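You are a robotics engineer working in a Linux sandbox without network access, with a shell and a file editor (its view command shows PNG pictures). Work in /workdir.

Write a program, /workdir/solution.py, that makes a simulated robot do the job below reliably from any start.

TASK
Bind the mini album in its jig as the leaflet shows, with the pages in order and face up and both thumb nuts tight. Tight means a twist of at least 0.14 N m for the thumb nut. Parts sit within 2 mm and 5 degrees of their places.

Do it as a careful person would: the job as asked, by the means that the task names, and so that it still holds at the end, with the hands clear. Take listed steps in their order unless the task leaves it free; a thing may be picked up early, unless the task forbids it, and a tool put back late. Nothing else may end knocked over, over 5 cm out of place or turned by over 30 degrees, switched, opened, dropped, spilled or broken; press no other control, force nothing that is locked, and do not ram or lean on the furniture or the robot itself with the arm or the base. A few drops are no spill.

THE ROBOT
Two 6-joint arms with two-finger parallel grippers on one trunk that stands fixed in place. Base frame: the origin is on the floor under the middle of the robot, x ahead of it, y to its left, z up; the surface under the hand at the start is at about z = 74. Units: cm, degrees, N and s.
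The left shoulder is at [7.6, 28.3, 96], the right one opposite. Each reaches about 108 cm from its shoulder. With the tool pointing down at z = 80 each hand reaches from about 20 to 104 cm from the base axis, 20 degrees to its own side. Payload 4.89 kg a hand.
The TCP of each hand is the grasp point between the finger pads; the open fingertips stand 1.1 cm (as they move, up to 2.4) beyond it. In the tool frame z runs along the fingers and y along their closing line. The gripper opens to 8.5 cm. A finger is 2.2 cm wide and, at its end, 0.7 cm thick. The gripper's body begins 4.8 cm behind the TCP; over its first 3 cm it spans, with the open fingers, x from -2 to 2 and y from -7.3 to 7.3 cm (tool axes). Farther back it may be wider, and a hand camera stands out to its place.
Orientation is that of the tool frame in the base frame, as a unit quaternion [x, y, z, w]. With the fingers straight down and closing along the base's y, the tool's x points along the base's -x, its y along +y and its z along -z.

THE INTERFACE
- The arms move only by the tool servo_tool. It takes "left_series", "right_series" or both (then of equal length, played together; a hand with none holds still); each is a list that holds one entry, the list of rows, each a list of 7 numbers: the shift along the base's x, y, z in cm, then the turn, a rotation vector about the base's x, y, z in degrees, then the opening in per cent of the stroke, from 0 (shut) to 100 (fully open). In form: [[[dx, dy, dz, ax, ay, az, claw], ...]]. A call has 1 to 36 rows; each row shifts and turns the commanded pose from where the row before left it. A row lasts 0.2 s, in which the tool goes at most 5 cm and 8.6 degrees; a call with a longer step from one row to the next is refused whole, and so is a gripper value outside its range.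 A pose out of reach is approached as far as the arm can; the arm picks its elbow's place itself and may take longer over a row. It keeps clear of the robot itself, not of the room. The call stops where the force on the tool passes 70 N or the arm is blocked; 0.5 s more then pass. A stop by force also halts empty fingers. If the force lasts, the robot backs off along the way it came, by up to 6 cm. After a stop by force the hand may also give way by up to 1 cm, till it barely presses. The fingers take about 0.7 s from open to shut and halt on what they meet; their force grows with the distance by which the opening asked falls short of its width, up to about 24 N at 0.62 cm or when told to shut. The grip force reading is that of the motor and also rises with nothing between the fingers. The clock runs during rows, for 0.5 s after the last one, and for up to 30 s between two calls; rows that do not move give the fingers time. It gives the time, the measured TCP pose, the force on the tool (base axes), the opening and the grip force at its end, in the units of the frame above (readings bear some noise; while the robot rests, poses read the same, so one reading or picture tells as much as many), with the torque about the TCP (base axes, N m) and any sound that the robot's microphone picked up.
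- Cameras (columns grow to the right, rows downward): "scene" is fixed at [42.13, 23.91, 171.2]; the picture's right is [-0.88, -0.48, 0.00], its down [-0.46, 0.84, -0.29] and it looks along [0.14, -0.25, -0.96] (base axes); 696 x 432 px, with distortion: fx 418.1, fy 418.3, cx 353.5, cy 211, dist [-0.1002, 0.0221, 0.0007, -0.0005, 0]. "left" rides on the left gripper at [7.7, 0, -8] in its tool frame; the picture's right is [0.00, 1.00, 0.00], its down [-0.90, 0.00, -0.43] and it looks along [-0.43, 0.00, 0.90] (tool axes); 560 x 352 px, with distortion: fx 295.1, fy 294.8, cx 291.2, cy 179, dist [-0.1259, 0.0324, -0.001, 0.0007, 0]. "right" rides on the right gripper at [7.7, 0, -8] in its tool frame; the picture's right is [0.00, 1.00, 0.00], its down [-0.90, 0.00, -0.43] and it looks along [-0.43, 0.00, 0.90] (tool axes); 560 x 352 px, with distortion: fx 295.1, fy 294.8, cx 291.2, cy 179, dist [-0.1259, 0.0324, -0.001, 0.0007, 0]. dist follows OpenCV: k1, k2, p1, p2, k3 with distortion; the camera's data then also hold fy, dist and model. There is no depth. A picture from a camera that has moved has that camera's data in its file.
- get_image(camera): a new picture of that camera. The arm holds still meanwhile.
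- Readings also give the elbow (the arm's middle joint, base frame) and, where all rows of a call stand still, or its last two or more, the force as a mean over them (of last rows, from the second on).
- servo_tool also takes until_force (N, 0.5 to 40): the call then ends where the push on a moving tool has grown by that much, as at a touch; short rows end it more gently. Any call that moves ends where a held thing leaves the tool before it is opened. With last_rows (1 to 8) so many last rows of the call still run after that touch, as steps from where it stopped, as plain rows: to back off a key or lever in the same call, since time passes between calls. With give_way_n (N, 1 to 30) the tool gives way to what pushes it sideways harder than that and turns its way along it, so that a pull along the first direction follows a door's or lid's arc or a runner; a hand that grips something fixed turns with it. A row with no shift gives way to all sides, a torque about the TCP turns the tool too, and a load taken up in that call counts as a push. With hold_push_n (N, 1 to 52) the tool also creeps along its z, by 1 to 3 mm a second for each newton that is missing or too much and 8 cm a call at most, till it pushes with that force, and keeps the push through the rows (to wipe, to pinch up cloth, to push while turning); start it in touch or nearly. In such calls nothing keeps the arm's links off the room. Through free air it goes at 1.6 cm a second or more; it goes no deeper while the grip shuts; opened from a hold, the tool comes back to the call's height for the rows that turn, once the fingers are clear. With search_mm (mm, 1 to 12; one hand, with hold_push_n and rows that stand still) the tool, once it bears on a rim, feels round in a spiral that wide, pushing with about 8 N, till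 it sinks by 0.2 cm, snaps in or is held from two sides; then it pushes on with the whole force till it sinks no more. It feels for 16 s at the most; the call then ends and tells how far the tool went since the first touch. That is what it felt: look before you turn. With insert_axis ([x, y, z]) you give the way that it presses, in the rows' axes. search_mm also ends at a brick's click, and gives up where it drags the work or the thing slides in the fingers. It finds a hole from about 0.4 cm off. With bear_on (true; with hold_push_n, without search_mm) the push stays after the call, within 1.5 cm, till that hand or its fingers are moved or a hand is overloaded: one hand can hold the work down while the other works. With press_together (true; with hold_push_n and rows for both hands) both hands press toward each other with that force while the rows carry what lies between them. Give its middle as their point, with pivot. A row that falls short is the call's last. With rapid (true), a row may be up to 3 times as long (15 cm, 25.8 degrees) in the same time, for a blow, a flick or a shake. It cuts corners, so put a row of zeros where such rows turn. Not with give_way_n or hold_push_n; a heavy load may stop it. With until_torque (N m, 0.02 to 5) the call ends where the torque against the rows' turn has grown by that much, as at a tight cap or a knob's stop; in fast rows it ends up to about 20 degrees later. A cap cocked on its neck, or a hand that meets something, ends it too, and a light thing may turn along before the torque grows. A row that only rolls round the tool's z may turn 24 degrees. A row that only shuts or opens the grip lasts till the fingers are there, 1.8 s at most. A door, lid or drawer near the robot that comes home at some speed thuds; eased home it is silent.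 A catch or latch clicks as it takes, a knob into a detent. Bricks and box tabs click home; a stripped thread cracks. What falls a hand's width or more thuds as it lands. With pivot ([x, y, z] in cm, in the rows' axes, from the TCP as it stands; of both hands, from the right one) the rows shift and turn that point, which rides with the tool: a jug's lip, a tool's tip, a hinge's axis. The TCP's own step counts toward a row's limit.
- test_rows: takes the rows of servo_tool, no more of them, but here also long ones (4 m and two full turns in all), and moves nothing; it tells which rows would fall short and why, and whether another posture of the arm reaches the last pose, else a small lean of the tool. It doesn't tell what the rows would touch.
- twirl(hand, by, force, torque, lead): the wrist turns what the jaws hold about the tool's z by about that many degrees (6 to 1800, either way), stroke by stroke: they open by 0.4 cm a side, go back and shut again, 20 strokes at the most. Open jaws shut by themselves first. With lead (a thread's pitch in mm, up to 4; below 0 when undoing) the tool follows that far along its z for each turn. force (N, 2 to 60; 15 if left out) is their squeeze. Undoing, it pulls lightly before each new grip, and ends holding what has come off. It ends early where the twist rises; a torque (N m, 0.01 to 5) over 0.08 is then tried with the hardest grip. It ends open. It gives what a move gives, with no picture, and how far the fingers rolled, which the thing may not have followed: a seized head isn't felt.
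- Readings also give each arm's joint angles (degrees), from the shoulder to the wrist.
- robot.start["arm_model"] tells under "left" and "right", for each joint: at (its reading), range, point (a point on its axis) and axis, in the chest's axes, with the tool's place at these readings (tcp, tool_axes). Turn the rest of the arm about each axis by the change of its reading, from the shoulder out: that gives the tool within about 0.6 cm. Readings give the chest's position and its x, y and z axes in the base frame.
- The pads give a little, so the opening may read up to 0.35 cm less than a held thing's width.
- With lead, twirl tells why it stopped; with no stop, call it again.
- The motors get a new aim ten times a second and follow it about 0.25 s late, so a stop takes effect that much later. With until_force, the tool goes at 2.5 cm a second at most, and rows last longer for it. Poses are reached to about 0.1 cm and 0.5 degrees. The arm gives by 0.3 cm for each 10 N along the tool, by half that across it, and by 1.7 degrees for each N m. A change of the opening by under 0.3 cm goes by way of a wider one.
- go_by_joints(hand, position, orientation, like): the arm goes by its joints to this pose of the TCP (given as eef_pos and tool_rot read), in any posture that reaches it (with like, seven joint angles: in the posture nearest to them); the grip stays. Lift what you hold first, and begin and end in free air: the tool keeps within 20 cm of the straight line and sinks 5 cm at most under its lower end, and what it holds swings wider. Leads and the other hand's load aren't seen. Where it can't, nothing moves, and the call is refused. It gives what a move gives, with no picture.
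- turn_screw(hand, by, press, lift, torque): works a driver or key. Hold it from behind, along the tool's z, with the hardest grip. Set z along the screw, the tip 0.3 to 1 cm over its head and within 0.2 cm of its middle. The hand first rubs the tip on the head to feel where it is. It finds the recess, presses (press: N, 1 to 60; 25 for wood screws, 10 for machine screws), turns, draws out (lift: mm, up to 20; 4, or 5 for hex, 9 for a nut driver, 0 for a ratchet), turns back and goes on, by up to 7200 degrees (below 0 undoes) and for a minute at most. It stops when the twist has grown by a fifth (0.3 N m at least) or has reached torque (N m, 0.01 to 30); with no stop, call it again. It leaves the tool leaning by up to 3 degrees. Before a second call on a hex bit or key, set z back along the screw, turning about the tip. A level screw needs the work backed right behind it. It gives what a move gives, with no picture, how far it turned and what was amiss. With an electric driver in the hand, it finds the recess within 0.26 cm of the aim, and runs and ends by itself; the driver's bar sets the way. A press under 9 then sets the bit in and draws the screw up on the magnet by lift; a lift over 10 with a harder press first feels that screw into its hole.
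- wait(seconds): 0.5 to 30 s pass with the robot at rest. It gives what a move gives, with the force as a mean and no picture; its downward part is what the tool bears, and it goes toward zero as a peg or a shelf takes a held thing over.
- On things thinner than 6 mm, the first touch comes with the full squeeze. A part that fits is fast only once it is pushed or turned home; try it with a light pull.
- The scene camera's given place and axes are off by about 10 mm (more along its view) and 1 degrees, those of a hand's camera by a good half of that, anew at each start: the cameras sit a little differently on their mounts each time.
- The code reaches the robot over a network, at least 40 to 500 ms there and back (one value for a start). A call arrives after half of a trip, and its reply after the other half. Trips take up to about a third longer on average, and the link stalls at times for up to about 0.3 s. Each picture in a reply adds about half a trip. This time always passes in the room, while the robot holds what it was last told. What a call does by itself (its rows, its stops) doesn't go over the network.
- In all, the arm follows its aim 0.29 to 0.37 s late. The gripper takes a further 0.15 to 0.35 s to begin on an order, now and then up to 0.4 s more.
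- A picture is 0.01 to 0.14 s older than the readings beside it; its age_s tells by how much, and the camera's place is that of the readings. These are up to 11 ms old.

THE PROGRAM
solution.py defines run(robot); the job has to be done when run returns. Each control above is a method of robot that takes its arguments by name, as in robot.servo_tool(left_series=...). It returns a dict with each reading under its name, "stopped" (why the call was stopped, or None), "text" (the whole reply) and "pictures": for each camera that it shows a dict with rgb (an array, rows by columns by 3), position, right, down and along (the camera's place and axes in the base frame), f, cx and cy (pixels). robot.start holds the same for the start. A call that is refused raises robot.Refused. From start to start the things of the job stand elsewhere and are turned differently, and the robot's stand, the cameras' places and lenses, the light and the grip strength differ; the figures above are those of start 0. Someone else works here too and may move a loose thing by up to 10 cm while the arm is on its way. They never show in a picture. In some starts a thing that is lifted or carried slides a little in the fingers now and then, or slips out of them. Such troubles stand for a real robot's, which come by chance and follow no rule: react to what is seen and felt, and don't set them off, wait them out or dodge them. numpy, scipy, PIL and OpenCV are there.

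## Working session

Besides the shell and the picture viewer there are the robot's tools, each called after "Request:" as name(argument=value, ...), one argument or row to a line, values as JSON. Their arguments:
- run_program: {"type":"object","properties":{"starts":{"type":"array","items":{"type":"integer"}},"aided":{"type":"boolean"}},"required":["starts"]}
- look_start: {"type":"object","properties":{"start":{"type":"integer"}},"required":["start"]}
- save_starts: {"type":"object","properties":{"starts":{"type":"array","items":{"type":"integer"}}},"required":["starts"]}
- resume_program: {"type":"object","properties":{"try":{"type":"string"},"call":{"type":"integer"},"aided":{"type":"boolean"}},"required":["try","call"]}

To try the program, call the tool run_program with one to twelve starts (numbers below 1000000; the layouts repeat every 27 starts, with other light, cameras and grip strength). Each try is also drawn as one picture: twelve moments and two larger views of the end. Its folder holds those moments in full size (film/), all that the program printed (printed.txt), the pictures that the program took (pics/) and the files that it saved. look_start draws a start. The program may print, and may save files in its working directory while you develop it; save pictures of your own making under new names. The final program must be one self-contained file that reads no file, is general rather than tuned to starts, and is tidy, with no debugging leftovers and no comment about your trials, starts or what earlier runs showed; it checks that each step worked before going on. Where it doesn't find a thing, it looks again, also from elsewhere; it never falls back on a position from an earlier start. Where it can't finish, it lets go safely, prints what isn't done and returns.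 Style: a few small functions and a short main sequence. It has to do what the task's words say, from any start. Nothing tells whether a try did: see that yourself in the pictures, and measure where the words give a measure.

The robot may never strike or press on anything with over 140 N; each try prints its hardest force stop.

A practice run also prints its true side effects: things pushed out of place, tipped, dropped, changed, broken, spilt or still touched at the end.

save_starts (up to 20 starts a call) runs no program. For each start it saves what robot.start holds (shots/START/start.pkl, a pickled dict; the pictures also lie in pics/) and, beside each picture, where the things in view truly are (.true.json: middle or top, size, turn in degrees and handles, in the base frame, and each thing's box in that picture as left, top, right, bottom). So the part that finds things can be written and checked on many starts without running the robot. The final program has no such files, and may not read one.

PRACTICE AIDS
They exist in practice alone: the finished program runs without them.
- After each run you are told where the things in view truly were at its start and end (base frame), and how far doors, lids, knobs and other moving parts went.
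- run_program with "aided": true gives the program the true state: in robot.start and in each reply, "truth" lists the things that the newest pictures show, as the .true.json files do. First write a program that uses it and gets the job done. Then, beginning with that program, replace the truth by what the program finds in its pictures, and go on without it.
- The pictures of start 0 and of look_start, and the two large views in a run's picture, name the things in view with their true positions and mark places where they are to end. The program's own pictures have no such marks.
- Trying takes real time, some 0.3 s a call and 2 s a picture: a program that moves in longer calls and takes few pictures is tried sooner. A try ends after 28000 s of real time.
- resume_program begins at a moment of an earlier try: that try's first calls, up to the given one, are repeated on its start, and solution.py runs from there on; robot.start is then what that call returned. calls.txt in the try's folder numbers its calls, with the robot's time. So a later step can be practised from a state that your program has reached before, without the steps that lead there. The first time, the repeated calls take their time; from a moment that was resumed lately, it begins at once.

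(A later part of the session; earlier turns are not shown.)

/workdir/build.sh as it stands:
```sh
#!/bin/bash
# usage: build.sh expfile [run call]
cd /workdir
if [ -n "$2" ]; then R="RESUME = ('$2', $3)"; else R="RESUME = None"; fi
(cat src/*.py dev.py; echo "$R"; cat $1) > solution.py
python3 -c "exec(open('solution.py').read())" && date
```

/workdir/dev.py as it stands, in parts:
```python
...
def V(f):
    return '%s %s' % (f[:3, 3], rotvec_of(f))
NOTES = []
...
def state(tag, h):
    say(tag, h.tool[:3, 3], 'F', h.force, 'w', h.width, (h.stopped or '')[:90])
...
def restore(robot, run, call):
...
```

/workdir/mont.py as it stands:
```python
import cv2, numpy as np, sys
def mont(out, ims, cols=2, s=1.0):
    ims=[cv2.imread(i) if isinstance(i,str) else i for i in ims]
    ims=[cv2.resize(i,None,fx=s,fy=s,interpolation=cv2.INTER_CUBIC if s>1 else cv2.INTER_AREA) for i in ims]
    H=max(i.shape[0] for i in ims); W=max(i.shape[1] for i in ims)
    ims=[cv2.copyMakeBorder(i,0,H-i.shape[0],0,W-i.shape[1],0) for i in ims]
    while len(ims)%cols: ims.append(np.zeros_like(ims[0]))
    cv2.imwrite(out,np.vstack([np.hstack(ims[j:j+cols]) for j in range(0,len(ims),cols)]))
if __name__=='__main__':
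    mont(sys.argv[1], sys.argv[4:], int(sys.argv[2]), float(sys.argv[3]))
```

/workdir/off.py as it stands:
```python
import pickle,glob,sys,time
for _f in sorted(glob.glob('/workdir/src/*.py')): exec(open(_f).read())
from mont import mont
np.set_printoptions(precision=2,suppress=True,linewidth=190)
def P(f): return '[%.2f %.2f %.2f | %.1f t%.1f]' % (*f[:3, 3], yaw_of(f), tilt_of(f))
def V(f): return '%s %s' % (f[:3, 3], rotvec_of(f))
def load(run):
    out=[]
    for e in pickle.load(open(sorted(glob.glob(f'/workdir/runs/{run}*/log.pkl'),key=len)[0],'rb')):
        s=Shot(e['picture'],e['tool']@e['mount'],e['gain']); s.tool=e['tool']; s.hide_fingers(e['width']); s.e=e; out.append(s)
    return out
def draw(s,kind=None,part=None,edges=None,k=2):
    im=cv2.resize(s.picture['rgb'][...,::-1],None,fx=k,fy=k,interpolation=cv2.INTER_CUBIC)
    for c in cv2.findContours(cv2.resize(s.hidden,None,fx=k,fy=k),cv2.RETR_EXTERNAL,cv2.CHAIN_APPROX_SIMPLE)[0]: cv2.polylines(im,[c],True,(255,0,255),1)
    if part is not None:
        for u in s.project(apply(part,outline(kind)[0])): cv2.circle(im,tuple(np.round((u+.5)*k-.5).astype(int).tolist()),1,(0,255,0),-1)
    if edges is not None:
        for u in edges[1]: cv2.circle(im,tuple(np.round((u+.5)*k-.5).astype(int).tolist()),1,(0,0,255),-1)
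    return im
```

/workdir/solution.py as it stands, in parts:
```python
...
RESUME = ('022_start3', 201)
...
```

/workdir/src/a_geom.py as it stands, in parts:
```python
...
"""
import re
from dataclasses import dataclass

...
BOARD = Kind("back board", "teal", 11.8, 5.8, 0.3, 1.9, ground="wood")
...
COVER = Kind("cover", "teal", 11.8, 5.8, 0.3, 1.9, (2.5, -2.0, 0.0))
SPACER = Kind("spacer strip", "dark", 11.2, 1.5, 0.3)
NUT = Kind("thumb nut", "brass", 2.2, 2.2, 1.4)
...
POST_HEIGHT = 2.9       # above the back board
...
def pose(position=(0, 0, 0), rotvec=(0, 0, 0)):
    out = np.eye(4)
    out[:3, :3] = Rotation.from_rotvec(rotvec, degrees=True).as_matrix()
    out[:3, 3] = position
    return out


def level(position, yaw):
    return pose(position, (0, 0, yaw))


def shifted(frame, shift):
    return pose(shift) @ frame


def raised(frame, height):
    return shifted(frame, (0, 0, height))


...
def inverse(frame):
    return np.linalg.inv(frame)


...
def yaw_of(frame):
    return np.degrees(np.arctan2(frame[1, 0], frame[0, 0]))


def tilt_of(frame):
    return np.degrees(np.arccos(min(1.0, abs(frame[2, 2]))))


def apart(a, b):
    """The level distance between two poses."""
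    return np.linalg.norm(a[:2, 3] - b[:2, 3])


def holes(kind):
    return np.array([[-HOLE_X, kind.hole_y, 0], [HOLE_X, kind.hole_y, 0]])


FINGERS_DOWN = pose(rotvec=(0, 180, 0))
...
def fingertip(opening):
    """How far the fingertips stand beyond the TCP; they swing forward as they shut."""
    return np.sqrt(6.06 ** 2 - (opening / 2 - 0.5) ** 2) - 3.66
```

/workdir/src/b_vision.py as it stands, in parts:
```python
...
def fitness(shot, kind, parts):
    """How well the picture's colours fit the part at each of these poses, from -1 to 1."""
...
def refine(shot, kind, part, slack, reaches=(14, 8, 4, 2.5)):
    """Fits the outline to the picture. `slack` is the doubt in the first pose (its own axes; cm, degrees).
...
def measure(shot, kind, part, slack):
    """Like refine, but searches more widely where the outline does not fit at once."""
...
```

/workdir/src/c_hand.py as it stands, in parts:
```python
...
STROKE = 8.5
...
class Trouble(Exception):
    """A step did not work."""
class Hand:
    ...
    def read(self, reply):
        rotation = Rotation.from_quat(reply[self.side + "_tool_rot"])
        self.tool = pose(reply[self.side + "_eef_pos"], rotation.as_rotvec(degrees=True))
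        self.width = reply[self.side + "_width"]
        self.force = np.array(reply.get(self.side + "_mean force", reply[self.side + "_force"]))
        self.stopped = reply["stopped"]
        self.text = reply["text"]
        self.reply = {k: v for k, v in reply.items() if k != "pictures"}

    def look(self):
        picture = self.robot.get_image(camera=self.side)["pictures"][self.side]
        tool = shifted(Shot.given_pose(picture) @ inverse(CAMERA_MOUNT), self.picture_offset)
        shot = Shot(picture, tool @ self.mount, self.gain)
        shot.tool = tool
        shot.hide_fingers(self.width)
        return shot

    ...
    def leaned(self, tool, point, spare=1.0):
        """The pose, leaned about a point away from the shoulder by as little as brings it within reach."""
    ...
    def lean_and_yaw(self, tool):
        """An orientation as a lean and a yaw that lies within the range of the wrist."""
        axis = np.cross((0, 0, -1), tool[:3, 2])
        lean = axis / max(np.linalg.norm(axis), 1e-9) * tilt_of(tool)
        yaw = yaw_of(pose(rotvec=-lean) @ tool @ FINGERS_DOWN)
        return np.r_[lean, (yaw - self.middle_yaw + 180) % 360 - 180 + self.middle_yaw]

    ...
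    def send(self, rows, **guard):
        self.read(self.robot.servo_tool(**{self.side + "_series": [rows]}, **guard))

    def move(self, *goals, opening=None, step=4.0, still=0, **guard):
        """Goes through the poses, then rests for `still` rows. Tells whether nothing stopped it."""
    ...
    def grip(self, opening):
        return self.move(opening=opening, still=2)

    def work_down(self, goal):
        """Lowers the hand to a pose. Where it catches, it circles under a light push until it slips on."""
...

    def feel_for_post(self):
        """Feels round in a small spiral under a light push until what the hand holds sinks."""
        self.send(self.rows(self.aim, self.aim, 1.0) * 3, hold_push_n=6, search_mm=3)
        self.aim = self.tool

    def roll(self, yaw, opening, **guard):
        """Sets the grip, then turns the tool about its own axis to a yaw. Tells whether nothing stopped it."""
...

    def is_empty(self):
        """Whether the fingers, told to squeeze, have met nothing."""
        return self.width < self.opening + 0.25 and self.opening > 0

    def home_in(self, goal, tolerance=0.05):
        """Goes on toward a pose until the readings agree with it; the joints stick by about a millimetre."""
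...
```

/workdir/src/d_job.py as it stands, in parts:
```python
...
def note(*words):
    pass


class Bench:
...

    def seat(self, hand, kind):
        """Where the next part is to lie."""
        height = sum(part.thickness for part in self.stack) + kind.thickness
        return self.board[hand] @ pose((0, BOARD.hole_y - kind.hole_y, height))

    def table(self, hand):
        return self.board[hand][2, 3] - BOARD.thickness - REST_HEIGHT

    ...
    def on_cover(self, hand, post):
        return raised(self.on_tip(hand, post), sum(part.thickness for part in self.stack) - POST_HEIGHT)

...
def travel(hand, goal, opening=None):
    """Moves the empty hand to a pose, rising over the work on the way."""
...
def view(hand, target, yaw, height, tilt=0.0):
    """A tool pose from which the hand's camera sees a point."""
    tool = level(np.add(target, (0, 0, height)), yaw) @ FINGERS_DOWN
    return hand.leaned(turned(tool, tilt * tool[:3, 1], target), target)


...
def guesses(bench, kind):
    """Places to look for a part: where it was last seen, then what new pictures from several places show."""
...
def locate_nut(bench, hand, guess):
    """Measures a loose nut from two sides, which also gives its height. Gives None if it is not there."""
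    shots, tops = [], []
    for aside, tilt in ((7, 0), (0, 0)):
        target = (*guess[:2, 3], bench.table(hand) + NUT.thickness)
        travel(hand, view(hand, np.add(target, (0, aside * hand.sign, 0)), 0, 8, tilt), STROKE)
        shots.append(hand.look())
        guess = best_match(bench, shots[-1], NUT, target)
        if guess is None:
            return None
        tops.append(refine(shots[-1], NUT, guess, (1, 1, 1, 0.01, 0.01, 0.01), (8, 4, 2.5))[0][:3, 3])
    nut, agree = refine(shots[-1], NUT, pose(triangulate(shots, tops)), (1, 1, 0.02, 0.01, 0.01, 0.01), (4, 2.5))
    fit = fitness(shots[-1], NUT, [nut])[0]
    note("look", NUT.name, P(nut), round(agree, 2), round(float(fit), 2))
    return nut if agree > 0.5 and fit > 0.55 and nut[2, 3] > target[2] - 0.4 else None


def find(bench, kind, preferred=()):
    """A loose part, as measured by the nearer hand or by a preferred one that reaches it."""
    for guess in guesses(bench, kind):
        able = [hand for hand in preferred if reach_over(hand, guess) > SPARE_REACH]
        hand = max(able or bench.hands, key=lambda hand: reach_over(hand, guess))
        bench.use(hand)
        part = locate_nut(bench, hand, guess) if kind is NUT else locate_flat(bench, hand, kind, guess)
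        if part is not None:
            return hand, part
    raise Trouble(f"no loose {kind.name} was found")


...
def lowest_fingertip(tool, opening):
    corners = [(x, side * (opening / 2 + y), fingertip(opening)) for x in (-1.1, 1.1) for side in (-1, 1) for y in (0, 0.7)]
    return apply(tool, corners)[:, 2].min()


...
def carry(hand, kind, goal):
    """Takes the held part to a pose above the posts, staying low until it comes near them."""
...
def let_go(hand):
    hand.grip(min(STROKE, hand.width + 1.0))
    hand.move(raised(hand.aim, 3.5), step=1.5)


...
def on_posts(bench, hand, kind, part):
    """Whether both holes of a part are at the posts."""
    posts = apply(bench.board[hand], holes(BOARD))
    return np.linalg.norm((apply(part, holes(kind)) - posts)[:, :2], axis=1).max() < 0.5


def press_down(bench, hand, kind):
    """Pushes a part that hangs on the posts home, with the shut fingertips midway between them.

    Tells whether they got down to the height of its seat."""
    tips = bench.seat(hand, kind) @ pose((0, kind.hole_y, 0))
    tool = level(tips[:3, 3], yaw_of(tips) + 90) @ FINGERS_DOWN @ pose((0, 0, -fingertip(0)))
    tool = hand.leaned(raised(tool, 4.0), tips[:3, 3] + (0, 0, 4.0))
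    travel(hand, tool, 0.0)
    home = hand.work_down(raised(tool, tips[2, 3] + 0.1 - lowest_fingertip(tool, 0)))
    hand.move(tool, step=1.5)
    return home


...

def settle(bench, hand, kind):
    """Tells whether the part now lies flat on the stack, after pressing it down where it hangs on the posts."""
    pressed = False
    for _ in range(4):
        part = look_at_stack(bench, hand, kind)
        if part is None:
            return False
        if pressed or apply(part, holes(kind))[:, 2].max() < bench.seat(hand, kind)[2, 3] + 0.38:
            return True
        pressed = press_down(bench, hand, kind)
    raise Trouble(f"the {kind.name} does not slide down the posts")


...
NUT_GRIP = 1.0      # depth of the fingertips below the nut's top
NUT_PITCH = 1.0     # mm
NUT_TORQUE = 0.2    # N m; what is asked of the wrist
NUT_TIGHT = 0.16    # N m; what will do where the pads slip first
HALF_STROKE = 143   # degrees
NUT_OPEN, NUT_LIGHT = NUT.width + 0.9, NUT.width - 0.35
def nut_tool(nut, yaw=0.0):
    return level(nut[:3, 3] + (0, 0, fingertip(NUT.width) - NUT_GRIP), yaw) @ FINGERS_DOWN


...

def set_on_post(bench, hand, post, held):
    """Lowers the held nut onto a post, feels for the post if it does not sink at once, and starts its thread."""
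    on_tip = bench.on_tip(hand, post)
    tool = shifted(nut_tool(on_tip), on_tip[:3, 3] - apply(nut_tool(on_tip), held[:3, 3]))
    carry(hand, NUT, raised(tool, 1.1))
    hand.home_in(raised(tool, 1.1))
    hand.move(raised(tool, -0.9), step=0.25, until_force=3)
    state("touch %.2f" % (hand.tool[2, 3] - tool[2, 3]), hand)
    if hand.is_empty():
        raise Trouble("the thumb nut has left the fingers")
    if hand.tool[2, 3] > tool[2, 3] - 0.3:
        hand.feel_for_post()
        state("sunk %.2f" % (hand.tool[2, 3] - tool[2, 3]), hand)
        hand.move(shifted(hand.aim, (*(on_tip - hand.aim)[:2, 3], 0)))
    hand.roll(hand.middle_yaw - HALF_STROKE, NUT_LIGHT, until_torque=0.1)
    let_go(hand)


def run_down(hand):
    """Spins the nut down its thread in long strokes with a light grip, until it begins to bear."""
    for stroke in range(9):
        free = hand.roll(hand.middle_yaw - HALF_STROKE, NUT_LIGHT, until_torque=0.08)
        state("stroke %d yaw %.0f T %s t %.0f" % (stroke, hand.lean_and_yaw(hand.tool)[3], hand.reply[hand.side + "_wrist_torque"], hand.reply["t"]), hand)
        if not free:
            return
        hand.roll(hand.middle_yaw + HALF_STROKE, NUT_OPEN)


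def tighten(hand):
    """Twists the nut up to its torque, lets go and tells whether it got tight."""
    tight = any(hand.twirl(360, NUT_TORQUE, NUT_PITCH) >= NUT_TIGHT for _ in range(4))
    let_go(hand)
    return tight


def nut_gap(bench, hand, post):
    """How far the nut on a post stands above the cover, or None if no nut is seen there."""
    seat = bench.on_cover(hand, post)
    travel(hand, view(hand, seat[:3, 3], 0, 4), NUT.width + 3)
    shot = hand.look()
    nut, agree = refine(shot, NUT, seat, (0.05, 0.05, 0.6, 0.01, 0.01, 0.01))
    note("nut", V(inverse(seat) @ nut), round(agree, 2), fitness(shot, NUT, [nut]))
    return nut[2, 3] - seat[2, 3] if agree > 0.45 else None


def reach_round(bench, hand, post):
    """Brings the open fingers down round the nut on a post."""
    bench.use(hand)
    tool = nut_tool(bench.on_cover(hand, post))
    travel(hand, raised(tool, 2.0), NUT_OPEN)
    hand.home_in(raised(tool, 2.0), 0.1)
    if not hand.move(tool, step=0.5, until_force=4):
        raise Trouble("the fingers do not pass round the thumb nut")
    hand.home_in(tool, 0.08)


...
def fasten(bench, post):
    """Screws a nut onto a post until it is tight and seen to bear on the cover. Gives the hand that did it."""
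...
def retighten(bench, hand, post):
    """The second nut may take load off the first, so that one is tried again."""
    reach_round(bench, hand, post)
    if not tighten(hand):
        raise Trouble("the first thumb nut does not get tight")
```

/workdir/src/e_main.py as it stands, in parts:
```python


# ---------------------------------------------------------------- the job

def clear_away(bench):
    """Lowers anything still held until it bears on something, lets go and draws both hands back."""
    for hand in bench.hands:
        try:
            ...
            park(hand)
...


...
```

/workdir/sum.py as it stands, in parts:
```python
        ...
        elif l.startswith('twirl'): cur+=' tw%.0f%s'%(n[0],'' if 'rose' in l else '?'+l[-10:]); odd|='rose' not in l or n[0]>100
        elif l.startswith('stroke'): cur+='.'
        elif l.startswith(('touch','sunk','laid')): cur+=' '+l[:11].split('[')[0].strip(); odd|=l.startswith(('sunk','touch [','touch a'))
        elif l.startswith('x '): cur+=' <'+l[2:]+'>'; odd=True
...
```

```bash
cd /workdir; ls runs | tail -5; cut -c1-260 runs/023*/printed.txt | head -30; awk '/MARK.*fasten/{p=1} p' runs/022_start6/notes.txt | grep -E "stroke|twirl" | head -9 | cut -c1-200
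```

```text
022_start3
022_start5
022_start6
022_start9
023_start3
start yaw -28.8 [77.98  1.78 80.32] F [ 0.7 -0.3 -0.5] T [-0.01, 0.01, 0.01] w 2.15 9.6 t 431.4 stopped in row 9 (left hand): the torque grew by the amount  []
open yaw -28.4 [78.05  1.71 80.29] F [-0.2 -0.5 -0.6] T [-0.02, -0.03, 0.04] w 3.13 0.1 t 435.2  []
shut yaw -28.4 [78.    1.8  80.29] F [-0.04  0.24  0.14] T [-0.01, 0.01, 0.02] w 2.15 25.0 t 437.0  []
stroke 0.18 yaw -57.2 [78.13  1.86 80.26] F [-0.7  0.8  0.7] T [0.01, 0.05, -0.06] w 2.15 24.6 t 442.1 stopped in row 16 (left hand): the torque grew by the amount []
wait yaw -57.2 [78.15  1.86 80.26] F [-0.82  0.63  0.19] T [-0.02, 0.06, -0.03] w 2.15 24.9 t 443.6  []
open yaw -57.2 [77.96  1.77 80.29] F [-0.5  0.6 -0.7] T [0.0, 0.05, -0.01] w 3.15 0.1 t 446.2  []
shut yaw -57.0 [77.97  1.82 80.29] F [0.42 1.6  0.31] T [0.01, -0.04, 0.12] w 2.2 25.1 t 448.0  []
stroke 0.18 yaw -106.8 [77.94  1.61 80.13] F [-1.  -2.8  5.1] T [0.0, 0.3, 0.18] w 2.2 25.4 t 456.5  []
wait yaw -106.8 [77.94  1.61 80.12] F [-1.26 -2.06  5.73] T [-0.04, 0.31, 0.11] w 2.2 24.7 t 458.1  []
open yaw -106.8 [77.98  1.71 80.3 ] F [ 0.6 -0.6  0. ] T [-0.01, 0.01, 0.0] w 3.08 0.1 t 463.3  []
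shut yaw -106.8 [77.97  1.71 80.31] F [-0.5   0.14  0.4 ] T [0.04, 0.11, -0.02] w 2.19 25.2 t 464.8  []
stroke 0.16 yaw -123.5 [78.03  1.78 80.22] F [ 0.1  1.1 -0.2] T [0.06, 0.07, -0.06] w 2.15 25.0 t 468.5 stopped in row 11 (left hand): the torque grew by the amount []
wait yaw -123.5 [78.01  1.76 80.22] F [ 0.15  0.48 -0.03] T [0.04, 0.03, -0.01] w 2.15 25.0 t 470.1  []
t: 470.1
left_eef_pos: [78.01, 1.76, 80.22]
left_tool_rot: [0.881, 0.473, -0.001, -0.002]
left_force: [0.1, 1.2, 0.4]
left_mean force: [0.15, 0.48, -0.03]
left_wrist_torque: [0.04, 0.03, -0.01]
left_width: 2.15
left_grasp_force: 25.0
left_joint angles: [19.9, 56.3, 0.0, 56.4, 112.5, 90.1, -103.6]
left_elbow: [38.93, 29.14, 119.54]
right_eef_pos: [51.92, -36.19, 96.87]
right_tool_rot: [0.001, 1.0, -0.001, 0.003]
right_force: [0.4, -0.1, 0.2]
right_mean force: [0.34, 0.11, 0.25]
right_wrist_torque: [0.02, 0.04, -0.01]
right_width: 8.49
right_grasp_force: 0.0
stroke 0 yaw -158 T [0.03, -0.02, 0.04] t 441 [82.99  6.77 80.2 ] F [-0.7  0.1  0. ] w 2.14 
stroke 1 yaw -158 T [0.0, 0.01, 0.02] t 449 [83.02  6.76 80.24] F [-0.5  0.1  1. ] w 2.15 
stroke 2 yaw -158 T [0.01, -0.03, 0.03] t 457 [83.    6.78 80.22] F [0.  0.  0.1] w 2.14 
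stroke 3 yaw -158 T [0.0, 0.03, 0.02] t 465 [83.02  6.77 80.2 ] F [ 0.4  0.5 -0.5] w 2.16 
stroke 4 yaw -158 T [-0.02, 0.01, 0.03] t 473 [83.01  6.76 80.24] F [-0.1  0.3 -0.6] w 2.16 
stroke 5 yaw -158 T [-0.04, 0.03, 0.02] t 481 [83.    6.75 80.21] F [-0.1  0.9  0.3] w 2.16 
stroke 6 yaw -158 T [0.06, -0.02, 0.01] t 489 [83.    6.73 80.21] F [-1.  -0.6 -0.9] w 2.17 
stroke 7 yaw -13 T [0.0, -0.02, -0.04] t 496 [83.03  6.75 80.21] F [0.7 1.5 0.4] w 2.19 stopped in row 8 (left hand): the torque grew by the amount asked; the commanded pose is n
twirl 360.0 t 532 [83.02  6.79 80.09] F [ 0.27 -0.01 -0.28] w 3.23 
```

```bash
cd /workdir; cp -r src src_old3; python3 - <<'E'
import re
def sub(path, old, new):
    s=open(path).read(); assert s.count(old)==1,(path,old,s.count(old)); open(path,'w').write(s.replace(old,new))
def cut(path, start, end, new=''):
    s=open(path).read(); i=s.index(start); j=s.index(end,i); open(path,'w').write(s[:i]+new+s[j:])
A,B,C,D='src/a_geom.py','src/b_vision.py','src/c_hand.py','src/d_job.py'
sub(A,'import re\n','')
cut(C,'    def feel_for_post','    def is_empty','''    def roll(self, yaw, opening, step=23.9, **guard):
        """Sets the grip, then turns the tool about its own axis to a yaw. Tells whether nothing stopped it."""
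        self.opening = opening
        angle = self.lean_and_yaw(self.aim)[3] - yaw
        count = int(abs(angle) / step) + 1
        claw = 100 * opening / STROKE
        self.send([[0, 0, 0, 0, 0, 0, claw]] + [[0, 0, 0, *(self.aim[:3, 2] * angle / count).tolist(), claw]] * count, **guard)
        self.aim = self.tool if self.stopped or "hold_push_n" in guard else self.aim @ pose(rotvec=(0, 0, angle))
        return not self.stopped

''')
sub(C,'''        self.stopped = reply["stopped"]
''','''        self.twist = reply[self.side + "_wrist_torque"][2]
        self.stopped = reply["stopped"]
''')
# stack check
cut(D,'def press_down','def settle','''def press_down(hand, place):
    """Pushes down on a place with the shut fingertips. Tells whether they got down to its height."""
    tool = level(place[:3, 3], yaw_of(place) + 90) @ FINGERS_DOWN @ pose((0, 0, -fingertip(0)))
    tool = hand.leaned(raised(tool, 4.0), place[:3, 3] + (0, 0, 4.0))
    travel(hand, tool, 0.0)
    home = hand.work_down(raised(tool, place[2, 3] + 0.1 - lowest_fingertip(tool, 0)))
    hand.move(tool, step=1.5)
    return home


def look_at_stack(bench, hand, kind):
    """The pose of the part if it is on both posts, or else None."""
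    seat = bench.seat(hand, kind)
    travel(hand, view(hand, seat[:3, 3], 0, 7, -15), STROKE)
    shot = hand.look()
    heights = np.arange(-1.5, 3.0, 0.1)
    fits = fitness(shot, kind, [raised(seat, height) for height in heights])
    height = heights[fits > fits.max() - 0.02].mean()
    note("scan", round(height, 2), round(float(fits.max()), 2))
    if fits.max() > 0.75 and -0.45 < height < 0.25:
        return seat
    part, agree = refine(shot, kind, seat, (0.05, 0.05, 0.5, 5, 5, 1), (8, 4, 2.5))
    if agree < 0.65:
        part, agree = measure(shot, kind, raised(seat, 0.8), (0.3, 0.3, 1.0, 15, 6, 2))
    fit = fitness(shot, kind, [part])[0]
    note("stack", V(inverse(seat) @ part), round(agree, 2), round(float(fit), 2))
    return part if agree > 0.45 and fit > 0.55 and on_posts(bench, hand, kind, part) else None


''')
sub(D,'pressed = press_down(bench, hand, kind)','pressed = press_down(hand, bench.seat(hand, kind) @ pose((0, kind.hole_y, 0)))')
sub(D,'''    """A loose part, as measured by the nearer hand or by a preferred one that reaches it."""
    for guess in guesses(bench, kind):
''','''    """A loose part, as measured by the nearer hand or by a preferred one that reaches it.

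    A spacer that lies on the album has to be dealt with before any other."""
    on_album = False
    for guess in guesses(bench, kind):
        on_album |= kind is SPACER and apart(guess, bench.jig) < 5
        if on_album and apart(guess, bench.jig) > 7:
            continue
''')
sub(D,'''    return nut if agree > 0.5 and fit > 0.55 and nut[2, 3] > target[2] - 0.4 else None
''','''    height = nut[2, 3] - target[2]
    on_post = any(apart(nut, bench.on_tip(hand, post)) < 1.0 for post in (0, 1))
    if agree < 0.5 or fit < 0.55 or height < -0.4 or on_post:
        return None
    return raised(nut, -height) if height < 0.3 else nut
''')
cut(D,'NUT_PITCH','HALF_STROKE','''NUT_TORQUE = 0.19   # N m; what is asked of the wrist
NUT_TIGHT = 0.15    # N m; what will do where the pads slip first
''')
cut(D,'def set_on_post','def nut_gap','''def set_on_post(bench, hand, post, held):
    """Lowers the held nut onto a post and starts its thread under a light push. The pads keep it midway between them."""
    on_tip = bench.on_tip(hand, post)
    tool = nut_tool(on_tip) @ pose((-held[0, 3], 0, 0))
    carry(hand, NUT, raised(tool, 1.1))
    hand.home_in(raised(tool, 1.1))
    hand.move(raised(tool, -0.9), step=0.25, until_force=3)
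    state("touch %.2f" % (hand.tool[2, 3] - tool[2, 3]), hand)
    if hand.is_empty():
        raise Trouble("the thumb nut has left the fingers")
    hand.roll(hand.middle_yaw - HALF_STROKE, NUT_LIGHT, hold_push_n=2, until_torque=0.1)
    state("sunk %.2f" % (hand.tool[2, 3] - tool[2, 3]), hand)
    let_go(hand)


def run_down(hand):
    """Spins the nut down its thread in long strokes with a light grip, until it begins to bear."""
    for stroke in range(9):
        free = hand.roll(hand.middle_yaw - HALF_STROKE, NUT_LIGHT, until_torque=0.1)
        state("stroke %d yaw %.0f T %s t %.0f" % (stroke, hand.lean_and_yaw(hand.tool)[3], hand.reply[hand.side + "_wrist_torque"], hand.reply["t"]), hand)
        if not free:
            return
        hand.roll(hand.middle_yaw + HALF_STROKE, NUT_OPEN)


def tighten(hand):
    """Twists the nut by small steps with the hardest grip, lets go and tells whether it took the torque."""
    hand.roll(0, NUT_OPEN)
    hand.grip(0)
    most = 0.0
    for yaw in range(-12, -121, -12):
        free = hand.roll(yaw, 0, step=4.1, until_torque=max(0.03, NUT_TORQUE - hand.twist))
        most = max(most, hand.twist if free else NUT_TORQUE)
        state("twist %d %.2f %d g %s" % (yaw, hand.twist, free, hand.reply[hand.side + "_grasp_force"]), hand)
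        if most > NUT_TORQUE - 0.02:
            break
    let_go(hand)
    return most >= NUT_TIGHT


''')
sub(D,'''    note("nut", V(''','''    cover = bench.board[hand] @ pose((0, 0, sum(part.thickness for part in bench.stack)))
    seen, share = refine(shot, COVER, cover, (0.3, 0.3, 0.3, 5, 3, 2))
    note("album", V(inverse(cover) @ seen), round(share, 2))
    note("nut", V(''')
sub('sum.py',"        elif l.startswith('stroke')","""        elif l.startswith('scan'): cur+=' sc%.2f/%.2f'%(n[0],n[1])
        elif l.startswith('album'): odd|=abs(n[2])>0.12 or max(map(abs,n[3:6]))>1.2; cur+=' alb z%.2f r%.0f %.0f %.0f a%.2f'%(n[2],n[3],n[4],n[5],n[6])
        elif l.startswith('twist'): cur+=' %.2f%s'%(n[1],'' if n[2] else '!'); odd|=n[0]<-60
        elif l.startswith('stroke')""")
sub('sum.py',"odd|=l.startswith(('sunk','touch [','touch a'))","odd|=l.startswith(('touch [','touch a')) or (l.startswith(('sunk','touch')) and n[0]>-0.35)")
E
cat > exp6.py <<'E'
def main(robot):
    bench = restore(robot, *RESUME)
    hand = bench.hands[1]; hand.read(robot.start); hand.aim = hand.tool; bench.busy = hand
    let_go(hand)
    cover = bench.board[hand] @ pose((0, 0, sum(part.thickness for part in bench.stack)))
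    def show():
        travel(hand, view(hand, cover[:3, 3], 0, 7, -15), STROKE)
        shot = hand.look()
        seen, share = refine(shot, COVER, cover, (0.3, 0.3, 0.3, 5, 3, 2))
        print("album", V(inverse(cover) @ seen), round(share, 2))
        nut_gap(bench, hand, 0)
    show()
    for _ in range(2):
        print(press_down(hand, raised(cover, -0.3)))
        show()
    print('\n'.join(n[:120] for n in NOTES))
E
./build.sh exp6.py 022_start3 201
```

```text
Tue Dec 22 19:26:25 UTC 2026
```

Request:
resume_program(
  try="022_start3",
  call=240,
)

```text
start 3: the program ran to its end; ended at 496 s after 38 calls; force stops 0; side effects: none; picture: runs/024_start3/film.png
truly, at the start (base frame, cm): album page middle [66.3, -25.1, 75.4], turned -108.0 degrees; spacer strip middle [92.9, 20.5, 75.3], turned -94.0 degrees; album page middle [85.7, 21.0, 75.4], turned -94.0 degrees; spacer strip middle [83.0, -30.5, 75.3], turned -108.0 degrees; album page middle [68.9, 22.3, 75.4], turned -94.0 degrees; spacer strip middle [88.1, -32.1, 75.3], turned -108.0 degrees; album page middle [77.3, 21.7, 75.3], turned -94.0 degrees; album cover middle [74.9, -27.9, 75.3], turned -108.0 degrees; thumb nut middle [82.0, 10.4, 74.7], turned 80.0 degrees; thumb nut middle [82.1, -14.4, 74.7], turned 72.0 degrees; ribbed rest middle [76.8, -28.5, 74.6], turned -108.0 degrees; ribbed rest middle [80.2, 21.4, 74.6], turned -94.0 degrees; album back board middle [76.1, -2.0, 76.8], turned -90.0 degrees
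truly, at the end (base frame, cm): album page middle [75.4, -2.2, 76.0], turned -93.0 degrees; album page middle [75.4, -2.1, 76.5], turned -93.0 degrees; album page middle [75.5, -2.1, 77.0], turned -93.0 degrees; album cover middle [75.5, -2.1, 77.7], turned -93.0 degrees; thumb nut middle [77.6, 1.6, 78.3], turned 105.0 degrees; thumb nut middle [82.1, -14.4, 74.7], turned 72.0 degrees; album back board middle [75.4, -2.1, 77.1], turned -93.0 degrees; ribbed rest middle [80.2, 21.4, 74.6], turned -94.0 degrees; leaflet middle [109.3, 4.2, 87.1], turned -86.0 degrees; ribbed rest middle [76.8, -28.5, 74.6], turned -108.0 degrees; clock tower middle [66.7, -69.0, 76.0], turned -90.0 degrees; house roof middle [78.7, -65.5, 77.9], turned -90.0 degrees
album [-0.09 -0.06  0.3 ] [-6.33  0.17 -2.28] 0.71
False
album [ 0.03 -0.49  0.34] [-7.22  0.26 -3.2 ] 0.73
False
album [ 0.1  -0.55  0.28] [-5.95 -0.1  -2.98] 0.77
album [-0.11 -0.09  0.32] [-6.1   0.2  -2.25] 0.79
nut [-0.03  0.02  0.14] [-0. -0. -0.] 0.71 [0.94]
work_down 0.59 [76.2  -1.99 80.31] F [0.2 0.2 1.2] w 0.0 stopped in row 16 (left hand): the force on the tool changed by
work_down 0.59 [76.09 -2.12 80.31] F [ 1.7 -0.4  0.6] w 0.0 stopped in row 2 (left hand): the force on the tool changed 
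work_down 0.58 [76.09 -2.07 80.3 ] F [ 0.  -1.2  1.1] w 0.0 stopped in row 2 (left hand): the force on the tool changed 
work_down 0.60 [76.1  -1.89 80.32] F [ 0.3 -0.8  1.3] w 0.0 stopped in row 2 (left hand): the force on the tool changed 
work_down 0.56 [76.15 -2.12 80.28] F [ 1.7 -1.5  0.6] w 0.0 stopped in row 2 (left hand): the force on the tool changed 
album [ 0.03 -0.53  0.34] [-6.86  0.25 -3.22] 0.79
nut [ 0.08  0.01 -0.36] [-0. -0.  0.] 0.58 [1.]
work_down 0.59 [75.95 -2.02 80.31] F [0.7 0.2 1.1] w 0.01 stopped in row 16 (left hand): the force on the tool changed b
work_down 0.57 [76.14 -1.89 80.29] F [ 1.1 -0.3  1.4] w 0.01 stopped in row 2 (left hand): the force on the tool changed
work_down 0.54 [76.11 -2.16 80.26] F [0.3 0.2 0.8] w 0.01 stopped in row 2 (left hand): the force on the tool changed by
work_down 0.53 [76.04 -2.09 80.25] F [ 1.  -1.9  1.5] w 0.01 stopped in row 2 (left hand): the force on the tool changed
work_down 0.53 [76.13 -1.86 80.25] F [ 0.4 -1.   1.8] w 0.01 stopped in row 2 (left hand): the force on the tool changed
album [ 0.08 -0.6   0.29] [-5.4  -0.19 -3.09] 0.81
nut [ 0.09  0.02 -0.51] [-0. -0.  0.] 0.58 [1.]
```

```bash
cd /workdir; cat > ed.py <<'E'
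def sub(path, old, new):
    s=open(path).read(); assert s.count(old)==1,(path,old,s.count(old)); open(path,'w').write(s.replace(old,new))
def cut(path, start, end, new=''):
    s=open(path).read(); i=s.index(start); j=s.index(end,i) if end else len(s); open(path,'w').write(s[:i]+new+s[j:])
A,B,C,D,M=['/workdir/src/'+n for n in ('a_geom.py','b_vision.py','c_hand.py','d_job.py','e_main.py')]
E
python3 - <<'E'
exec(open('/workdir/ed.py').read())
cut(D,'def nut_gap','def reach_round','''def nudge(hand, edge):
    """Pushes an edge back to its place, with the side of the shut fingers. The edge's x axis points outward."""
    yaw = (yaw_of(edge) + 90) % 180 - 90
    end = hand.leaned(level(edge[:3, 3] + 1.0 * edge[:3, 0], yaw) @ FINGERS_DOWN @ pose((0, 0, -fingertip(0))), edge[:3, 3])
    start = shifted(end, 1.6 * edge[:3, 0])
    travel(hand, raised(start, 3.5), 0.0)
    if hand.move(start, step=0.5, until_force=3):
        hand.move(end, step=0.2, until_force=3)
    hand.move(start, raised(start, 3.5), step=1.0)


def look_at_album(bench, hand, post):
    """A picture of a post, taken once the album lies flat in its jig and rides on none of the corner blocks."""
    cover = bench.top(hand)
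    edges = [level((0, 0, 0), yaw) @ pose((size / 2, 0, -1.2)) for yaw, size in
             ((0, COVER.length), (90, COVER.width), (180, COVER.length), (270, COVER.width))]
    for _ in range(4):
        travel(hand, view(hand, bench.on_cover(hand, post)[:3, 3], 0, 4), NUT.width + 3)
        shot = hand.look()
        seen, agree = refine(shot, COVER, cover, (0.3, 0.3, 0.3, 5, 3, 2))
        note("album", V(inverse(cover) @ seen), round(agree, 2))
        if seen[2, 3] < cover[2, 3] + 0.15 or tilt_of(seen) < 2:
            return shot
        nudge(hand, cover @ max(edges, key=lambda edge: (seen @ edge)[2, 3]))
    raise Trouble("the album does not lie flat in its jig")


def nut_gap(bench, hand, post):
    """How far the nut on a post stands above the cover, or None if no nut is seen there."""
    seat, shot = bench.on_cover(hand, post), look_at_album(bench, hand, post)
    nut, agree = refine(shot, NUT, seat, (0.05, 0.05, 0.6, 0.01, 0.01, 0.01))
    note("nut", V(inverse(seat) @ nut), round(agree, 2), fitness(shot, NUT, [nut]))
    return nut[2, 3] - seat[2, 3] if agree > 0.45 else None


''')
cut(D,'    def seat(self','    def table','''    def top(self, hand):
        """The top face of the stack."""
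        return raised(self.board[hand], sum(part.thickness for part in self.stack))

    def seat(self, hand, kind):
        """Where the next part is to lie."""
        return self.top(hand) @ pose((0, BOARD.hole_y - kind.hole_y, kind.thickness))

''')
sub(D,'return raised(self.on_tip(hand, post), sum(part.thickness for part in self.stack) - POST_HEIGHT)','return self.top(hand) @ pose(holes(BOARD)[post] + (0, 0, NUT.thickness))')
E
cat > exp6.py <<'E'
def main(robot):
    bench = restore(robot, *RESUME)
    hand = bench.hands[1]; hand.read(robot.start); hand.aim = hand.tool; bench.busy = hand
    let_go(hand)
    try:
        print(nut_gap(bench, hand, 0))
        reach_round(bench, hand, 0); run_down(hand); print(tighten(hand)); print(nut_gap(bench, hand, 0))
        bench.nuts_on.append(bench.on_cover(hand, 0))
        fasten(bench, 1)
        retighten(bench, hand, 0)
    finally: print('\n'.join(n[:110] for n in NOTES))
E
./build.sh exp6.py 022_start3 201
```

```text
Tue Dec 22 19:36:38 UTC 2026
```

Request:
resume_program(
  try="022_start3",
  call=240,
)

```text
start 3: the program ran to its end; ended at 474 s after 26 calls; force stops 0; side effects: none; picture: runs/025_start3/film.png
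truly, at the start (base frame, cm): album page middle [66.3, -25.1, 75.4], turned -108.0 degrees; spacer strip middle [92.9, 20.5, 75.3], turned -94.0 degrees; album page middle [85.7, 21.0, 75.4], turned -94.0 degrees; spacer strip middle [83.0, -30.5, 75.3], turned -108.0 degrees; album page middle [68.9, 22.3, 75.4], turned -94.0 degrees; spacer strip middle [88.1, -32.1, 75.3], turned -108.0 degrees; album page middle [77.3, 21.7, 75.3], turned -94.0 degrees; album cover middle [74.9, -27.9, 75.3], turned -108.0 degrees; thumb nut middle [82.0, 10.4, 74.7], turned 80.0 degrees; thumb nut middle [82.1, -14.4, 74.7], turned 72.0 degrees; ribbed rest middle [76.8, -28.5, 74.6], turned -108.0 degrees; ribbed rest middle [80.2, 21.4, 74.6], turned -94.0 degrees; album back board middle [76.1, -2.0, 76.8], turned -90.0 degrees
truly, at the end (base frame, cm): album page middle [76.1, -2.0, 76.0], turned -91.0 degrees; album page middle [76.2, -2.0, 76.5], turned -91.0 degrees; album page middle [76.3, -2.0, 77.0], turned -91.0 degrees; album cover middle [76.3, -2.0, 77.7], turned -91.0 degrees; thumb nut middle [78.3, 1.8, 78.3], turned 107.0 degrees; thumb nut middle [82.1, -14.4, 74.7], turned 72.0 degrees; album back board middle [76.2, -2.0, 77.1], turned -91.0 degrees; ribbed rest middle [80.2, 21.4, 74.6], turned -94.0 degrees; ribbed rest middle [76.8, -28.5, 74.6], turned -108.0 degrees; leaflet middle [109.3, 4.2, 87.1], turned -86.0 degrees; clock tower middle [66.7, -69.0, 76.0], turned -90.0 degrees; house roof middle [78.7, -65.5, 77.9], turned -90.0 degrees
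album [-0.08 -0.09  0.31] [-6.22  0.25 -2.3 ] 0.79
album [-0.05  0.17  0.32] [-6.08  0.01 -0.87] 0.78
album [-0.06  0.17  0.3 ] [-6.08  0.06 -0.89] 0.78
album [-0.05  0.16  0.31] [-6.11 -0.05 -0.9 ] 0.78
Traceback (most recent call last):
  File "solution.py", line 1311, in run
    try: main(Counted(robot))
         ~~~~^^^^^^^^^^^^^^^^
  File "solution.py", line 1321, in main
    print(nut_gap(bench, hand, 0))
          ~~~~~~~^^^^^^^^^^^^^^^^
  File "solution.py", line 1148, in nut_gap
    seat, shot = bench.on_cover(hand, post), look_at_album(bench, hand, post)
                                             ~~~~~~~~~~~~~^^^^^^^^^^^^^^^^^^^
  File "solution.py", line 1143, in look_at_album
    raise Trouble("the album does not lie flat in its jig")
<run_path>.Trouble: the album does not lie flat in its jig
```

```bash
cd /workdir; cat > /tmp/v.py <<'E'
exec(open('/workdir/off.py').read())
L=load('025_start3'); M=load('024_start3'); N=load('022_start3')
sn=pickle.load(open('runs/022_start3/snaps.pkl','rb')); d=pickle.loads(sn[201]); print(P(d['board'][1]),P(d['board'][0]))
ims=[cv2.resize(s.picture['rgb'][...,::-1],None,fx=1.8,fy=1.8,interpolation=cv2.INTER_CUBIC) for s in (L[0],L[-1],M[0],N[4])]
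mont('my/t.png',ims,2)
E
python3 /tmp/v.py; cat runs/025_start3/calls.txt | tail -26 | cut -c1-200
```

```text
[76.09 -2.03 75.54 | -90.1 t0.0] [76.13 -2.02 75.45 | -90.1 t0.0]
241 433.0 s servo_tool
242 434.3 s servo_tool
243 436.0 s servo_tool
244 436.1 s get_image
245 437.7 s servo_tool
246 440.1 s servo_tool
247 442.4 s servo_tool
248 444.3 s servo_tool
249 445.8 s servo_tool
250 445.9 s get_image
251 447.5 s servo_tool
252 449.8 s servo_tool
253 452.2 s servo_tool
254 454.1 s servo_tool
255 455.6 s servo_tool
256 455.7 s get_image
257 457.3 s servo_tool
258 459.6 s servo_tool
259 461.9 s servo_tool
260 463.8 s servo_tool
261 465.3 s servo_tool
262 465.4 s get_image
263 467.0 s servo_tool
264 469.3 s servo_tool
265 471.6 s servo_tool
266 473.5 s servo_tool
```

View /workdir/my/t.png

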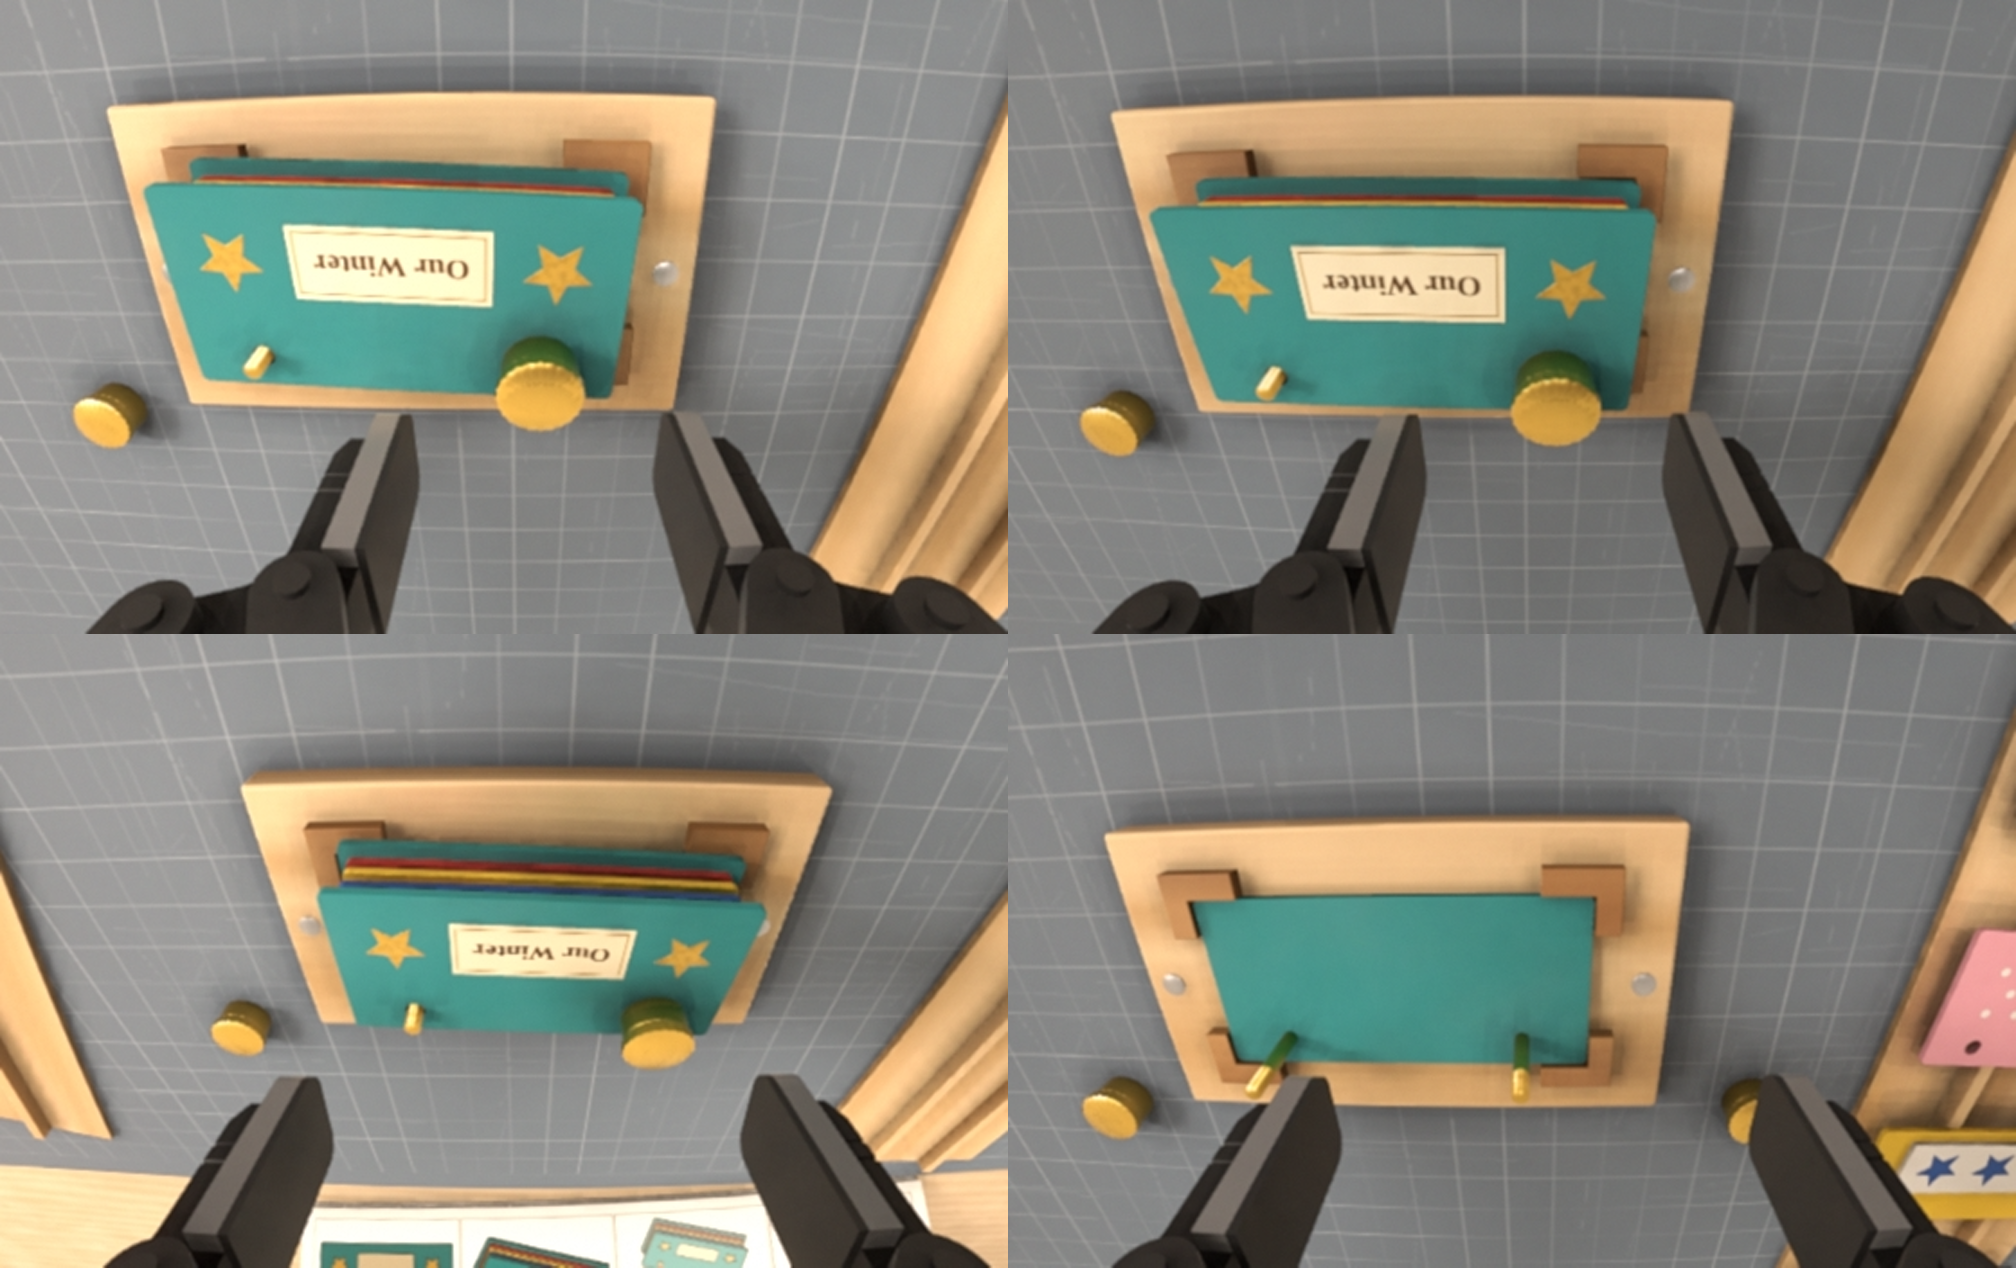

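```bash
cd /workdir; python3 - <<'E'
exec(open('/workdir/ed.py').read())
sub(D,'edge[:3, 3] + 1.0 * edge[:3, 0]','edge[:3, 3] + 0.4 * edge[:3, 0]')
sub(D,'shifted(end, 1.6 * edge[:3, 0])','shifted(end, 2.2 * edge[:3, 0])')
sub(D,'''        hand.move(end, step=0.2, until_force=3)
''','''        hand.move(end, step=0.1, until_force=2.5)
        state("x nudge", hand)
''')
E
./build.sh exp6.py 022_start3 201
```

```text
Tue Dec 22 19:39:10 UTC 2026
```

Request:
resume_program(
  try="022_start3",
  call=240,
)

```text
start 3: the program ran to its end; ended at 481 s after 34 calls; force stops 0; side effects: none; picture: runs/026_start3/film.png
truly, at the start (base frame, cm): album page middle [66.3, -25.1, 75.4], turned -108.0 degrees; spacer strip middle [92.9, 20.5, 75.3], turned -94.0 degrees; album page middle [85.7, 21.0, 75.4], turned -94.0 degrees; spacer strip middle [83.0, -30.5, 75.3], turned -108.0 degrees; album page middle [68.9, 22.3, 75.4], turned -94.0 degrees; spacer strip middle [88.1, -32.1, 75.3], turned -108.0 degrees; album page middle [77.3, 21.7, 75.3], turned -94.0 degrees; album cover middle [74.9, -27.9, 75.3], turned -108.0 degrees; thumb nut middle [82.0, 10.4, 74.7], turned 80.0 degrees; thumb nut middle [82.1, -14.4, 74.7], turned 72.0 degrees; ribbed rest middle [76.8, -28.5, 74.6], turned -108.0 degrees; ribbed rest middle [80.2, 21.4, 74.6], turned -94.0 degrees; album back board middle [76.1, -2.0, 76.8], turned -90.0 degrees
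truly, at the end (base frame, cm): album cover middle [76.1, -2.0, 77.4], turned -90.0 degrees; thumb nut middle [78.0, 1.8, 78.2], turned 85.0 degrees; thumb nut middle [82.1, -14.4, 74.7], turned 72.0 degrees; clock tower middle [66.7, -69.0, 76.0], turned -90.0 degrees; house roof middle [78.7, -65.5, 77.9], turned -90.0 degrees; tower spire middle [65.2, -77.5, 76.5], turned -90.0 degrees; ribbed rest middle [80.2, 21.4, 74.6], turned -94.0 degrees; ribbed rest middle [76.8, -28.5, 74.6], turned -108.0 degrees
0.025943204153378474
True
0.003227298500362963
album [-0.09 -0.08  0.3 ] [-6.32  0.09 -2.35] 0.79
x nudge [72.38 -1.96 78.76] F [-1.4 -0.5 -0.3] w 0.0 stopped in row 20 (left hand): the force on the tool chan
album [-0.03  0.09  0.02] [ 0.02 -0.07  0.1 ] 0.76
nut [-0.03 -0.02  0.03] [ 0.  0. -0.] 1.0 [1.]
stroke 0 yaw -21 T [0.0, -0.01, -0.07] t 460 [77.99  1.77 80.25] F [-0.4 -0.2  0.3] w 2.16 stopped in row 4 (l
twist -12 0.10 1 g 24.8 [78.02  1.75 80.18] F [ 0.4  0.3 -0.2] w 2.16 
twist -24 0.14 1 g 24.5 [77.97  1.82 80.18] F [ 0.7  0.  -0.3] w 2.16 
twist -36 0.02 0 g 24.4 [77.93  1.84 80.19] F [ 0.7 -0.4  0.1] w 2.16 stopped in row 4 (left hand): the torque
album [-0.01  0.04  0.04] [ 0.07  0.05 -0.22] 0.74
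nut [-0.01 -0.02  0.  ] [ 0.  0. -0.] 1.0 [1.]
MARK 229 fasten 1 t=473 cpu=1
SHORT .001, 0.992, 0.0, -0.127]
right_force: [0.1, -0.2, -0.8]
right_wrist_torque: [0.01, 0.0, 0.01]
right_wid
Traceback (most recent call last):
  File "solution.py", line 1312, in run
    try: main(Counted(robot))
         ~~~~^^^^^^^^^^^^^^^^
  File "solution.py", line 1325, in main
    fasten(bench, 1)
    ~~~~~~^^^^^^^^^^
  File "solution.py", line 1304, in g
    return f(bench, *a)
  File "solution.py", line 1193, in fasten
    hand = start_nut(bench, post)
  File "solution.py", line 1171, in start_nut
    hand, nut = find(bench, NUT, turners)
                ~~~~^^^^^^^^^^^^^^^^^^^^^
  File "solution.py", line 821, in find
    part = locate_nut(bench, hand, guess) if kind is NUT else locate_flat(bench, hand, kind, guess)
           ~~~~~~~~~~^^^^^^^^^^^^^^^^^^^^
  File "solution.py", line 793, in locate_nut
    travel(hand, view(hand, np.add(target, (0, aside * hand.sign, 0)), 0, 8, tilt), STROKE)
    ~~~~~~^^^^^^^^^^^^^^^^^^^^^^^^^^^^^^^^^^^^^^^^^^^^^^^^^^^^^^^^^^^^^^^^^^^^^^^^^^^^^^^^^
  File "solution.py", line 634, in travel
    raise Trouble(f"the {hand.side} arm was stopped on its way: {hand.stopped}")
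<run_path>.Trouble: the right arm was stopped on its way: it fell short
```

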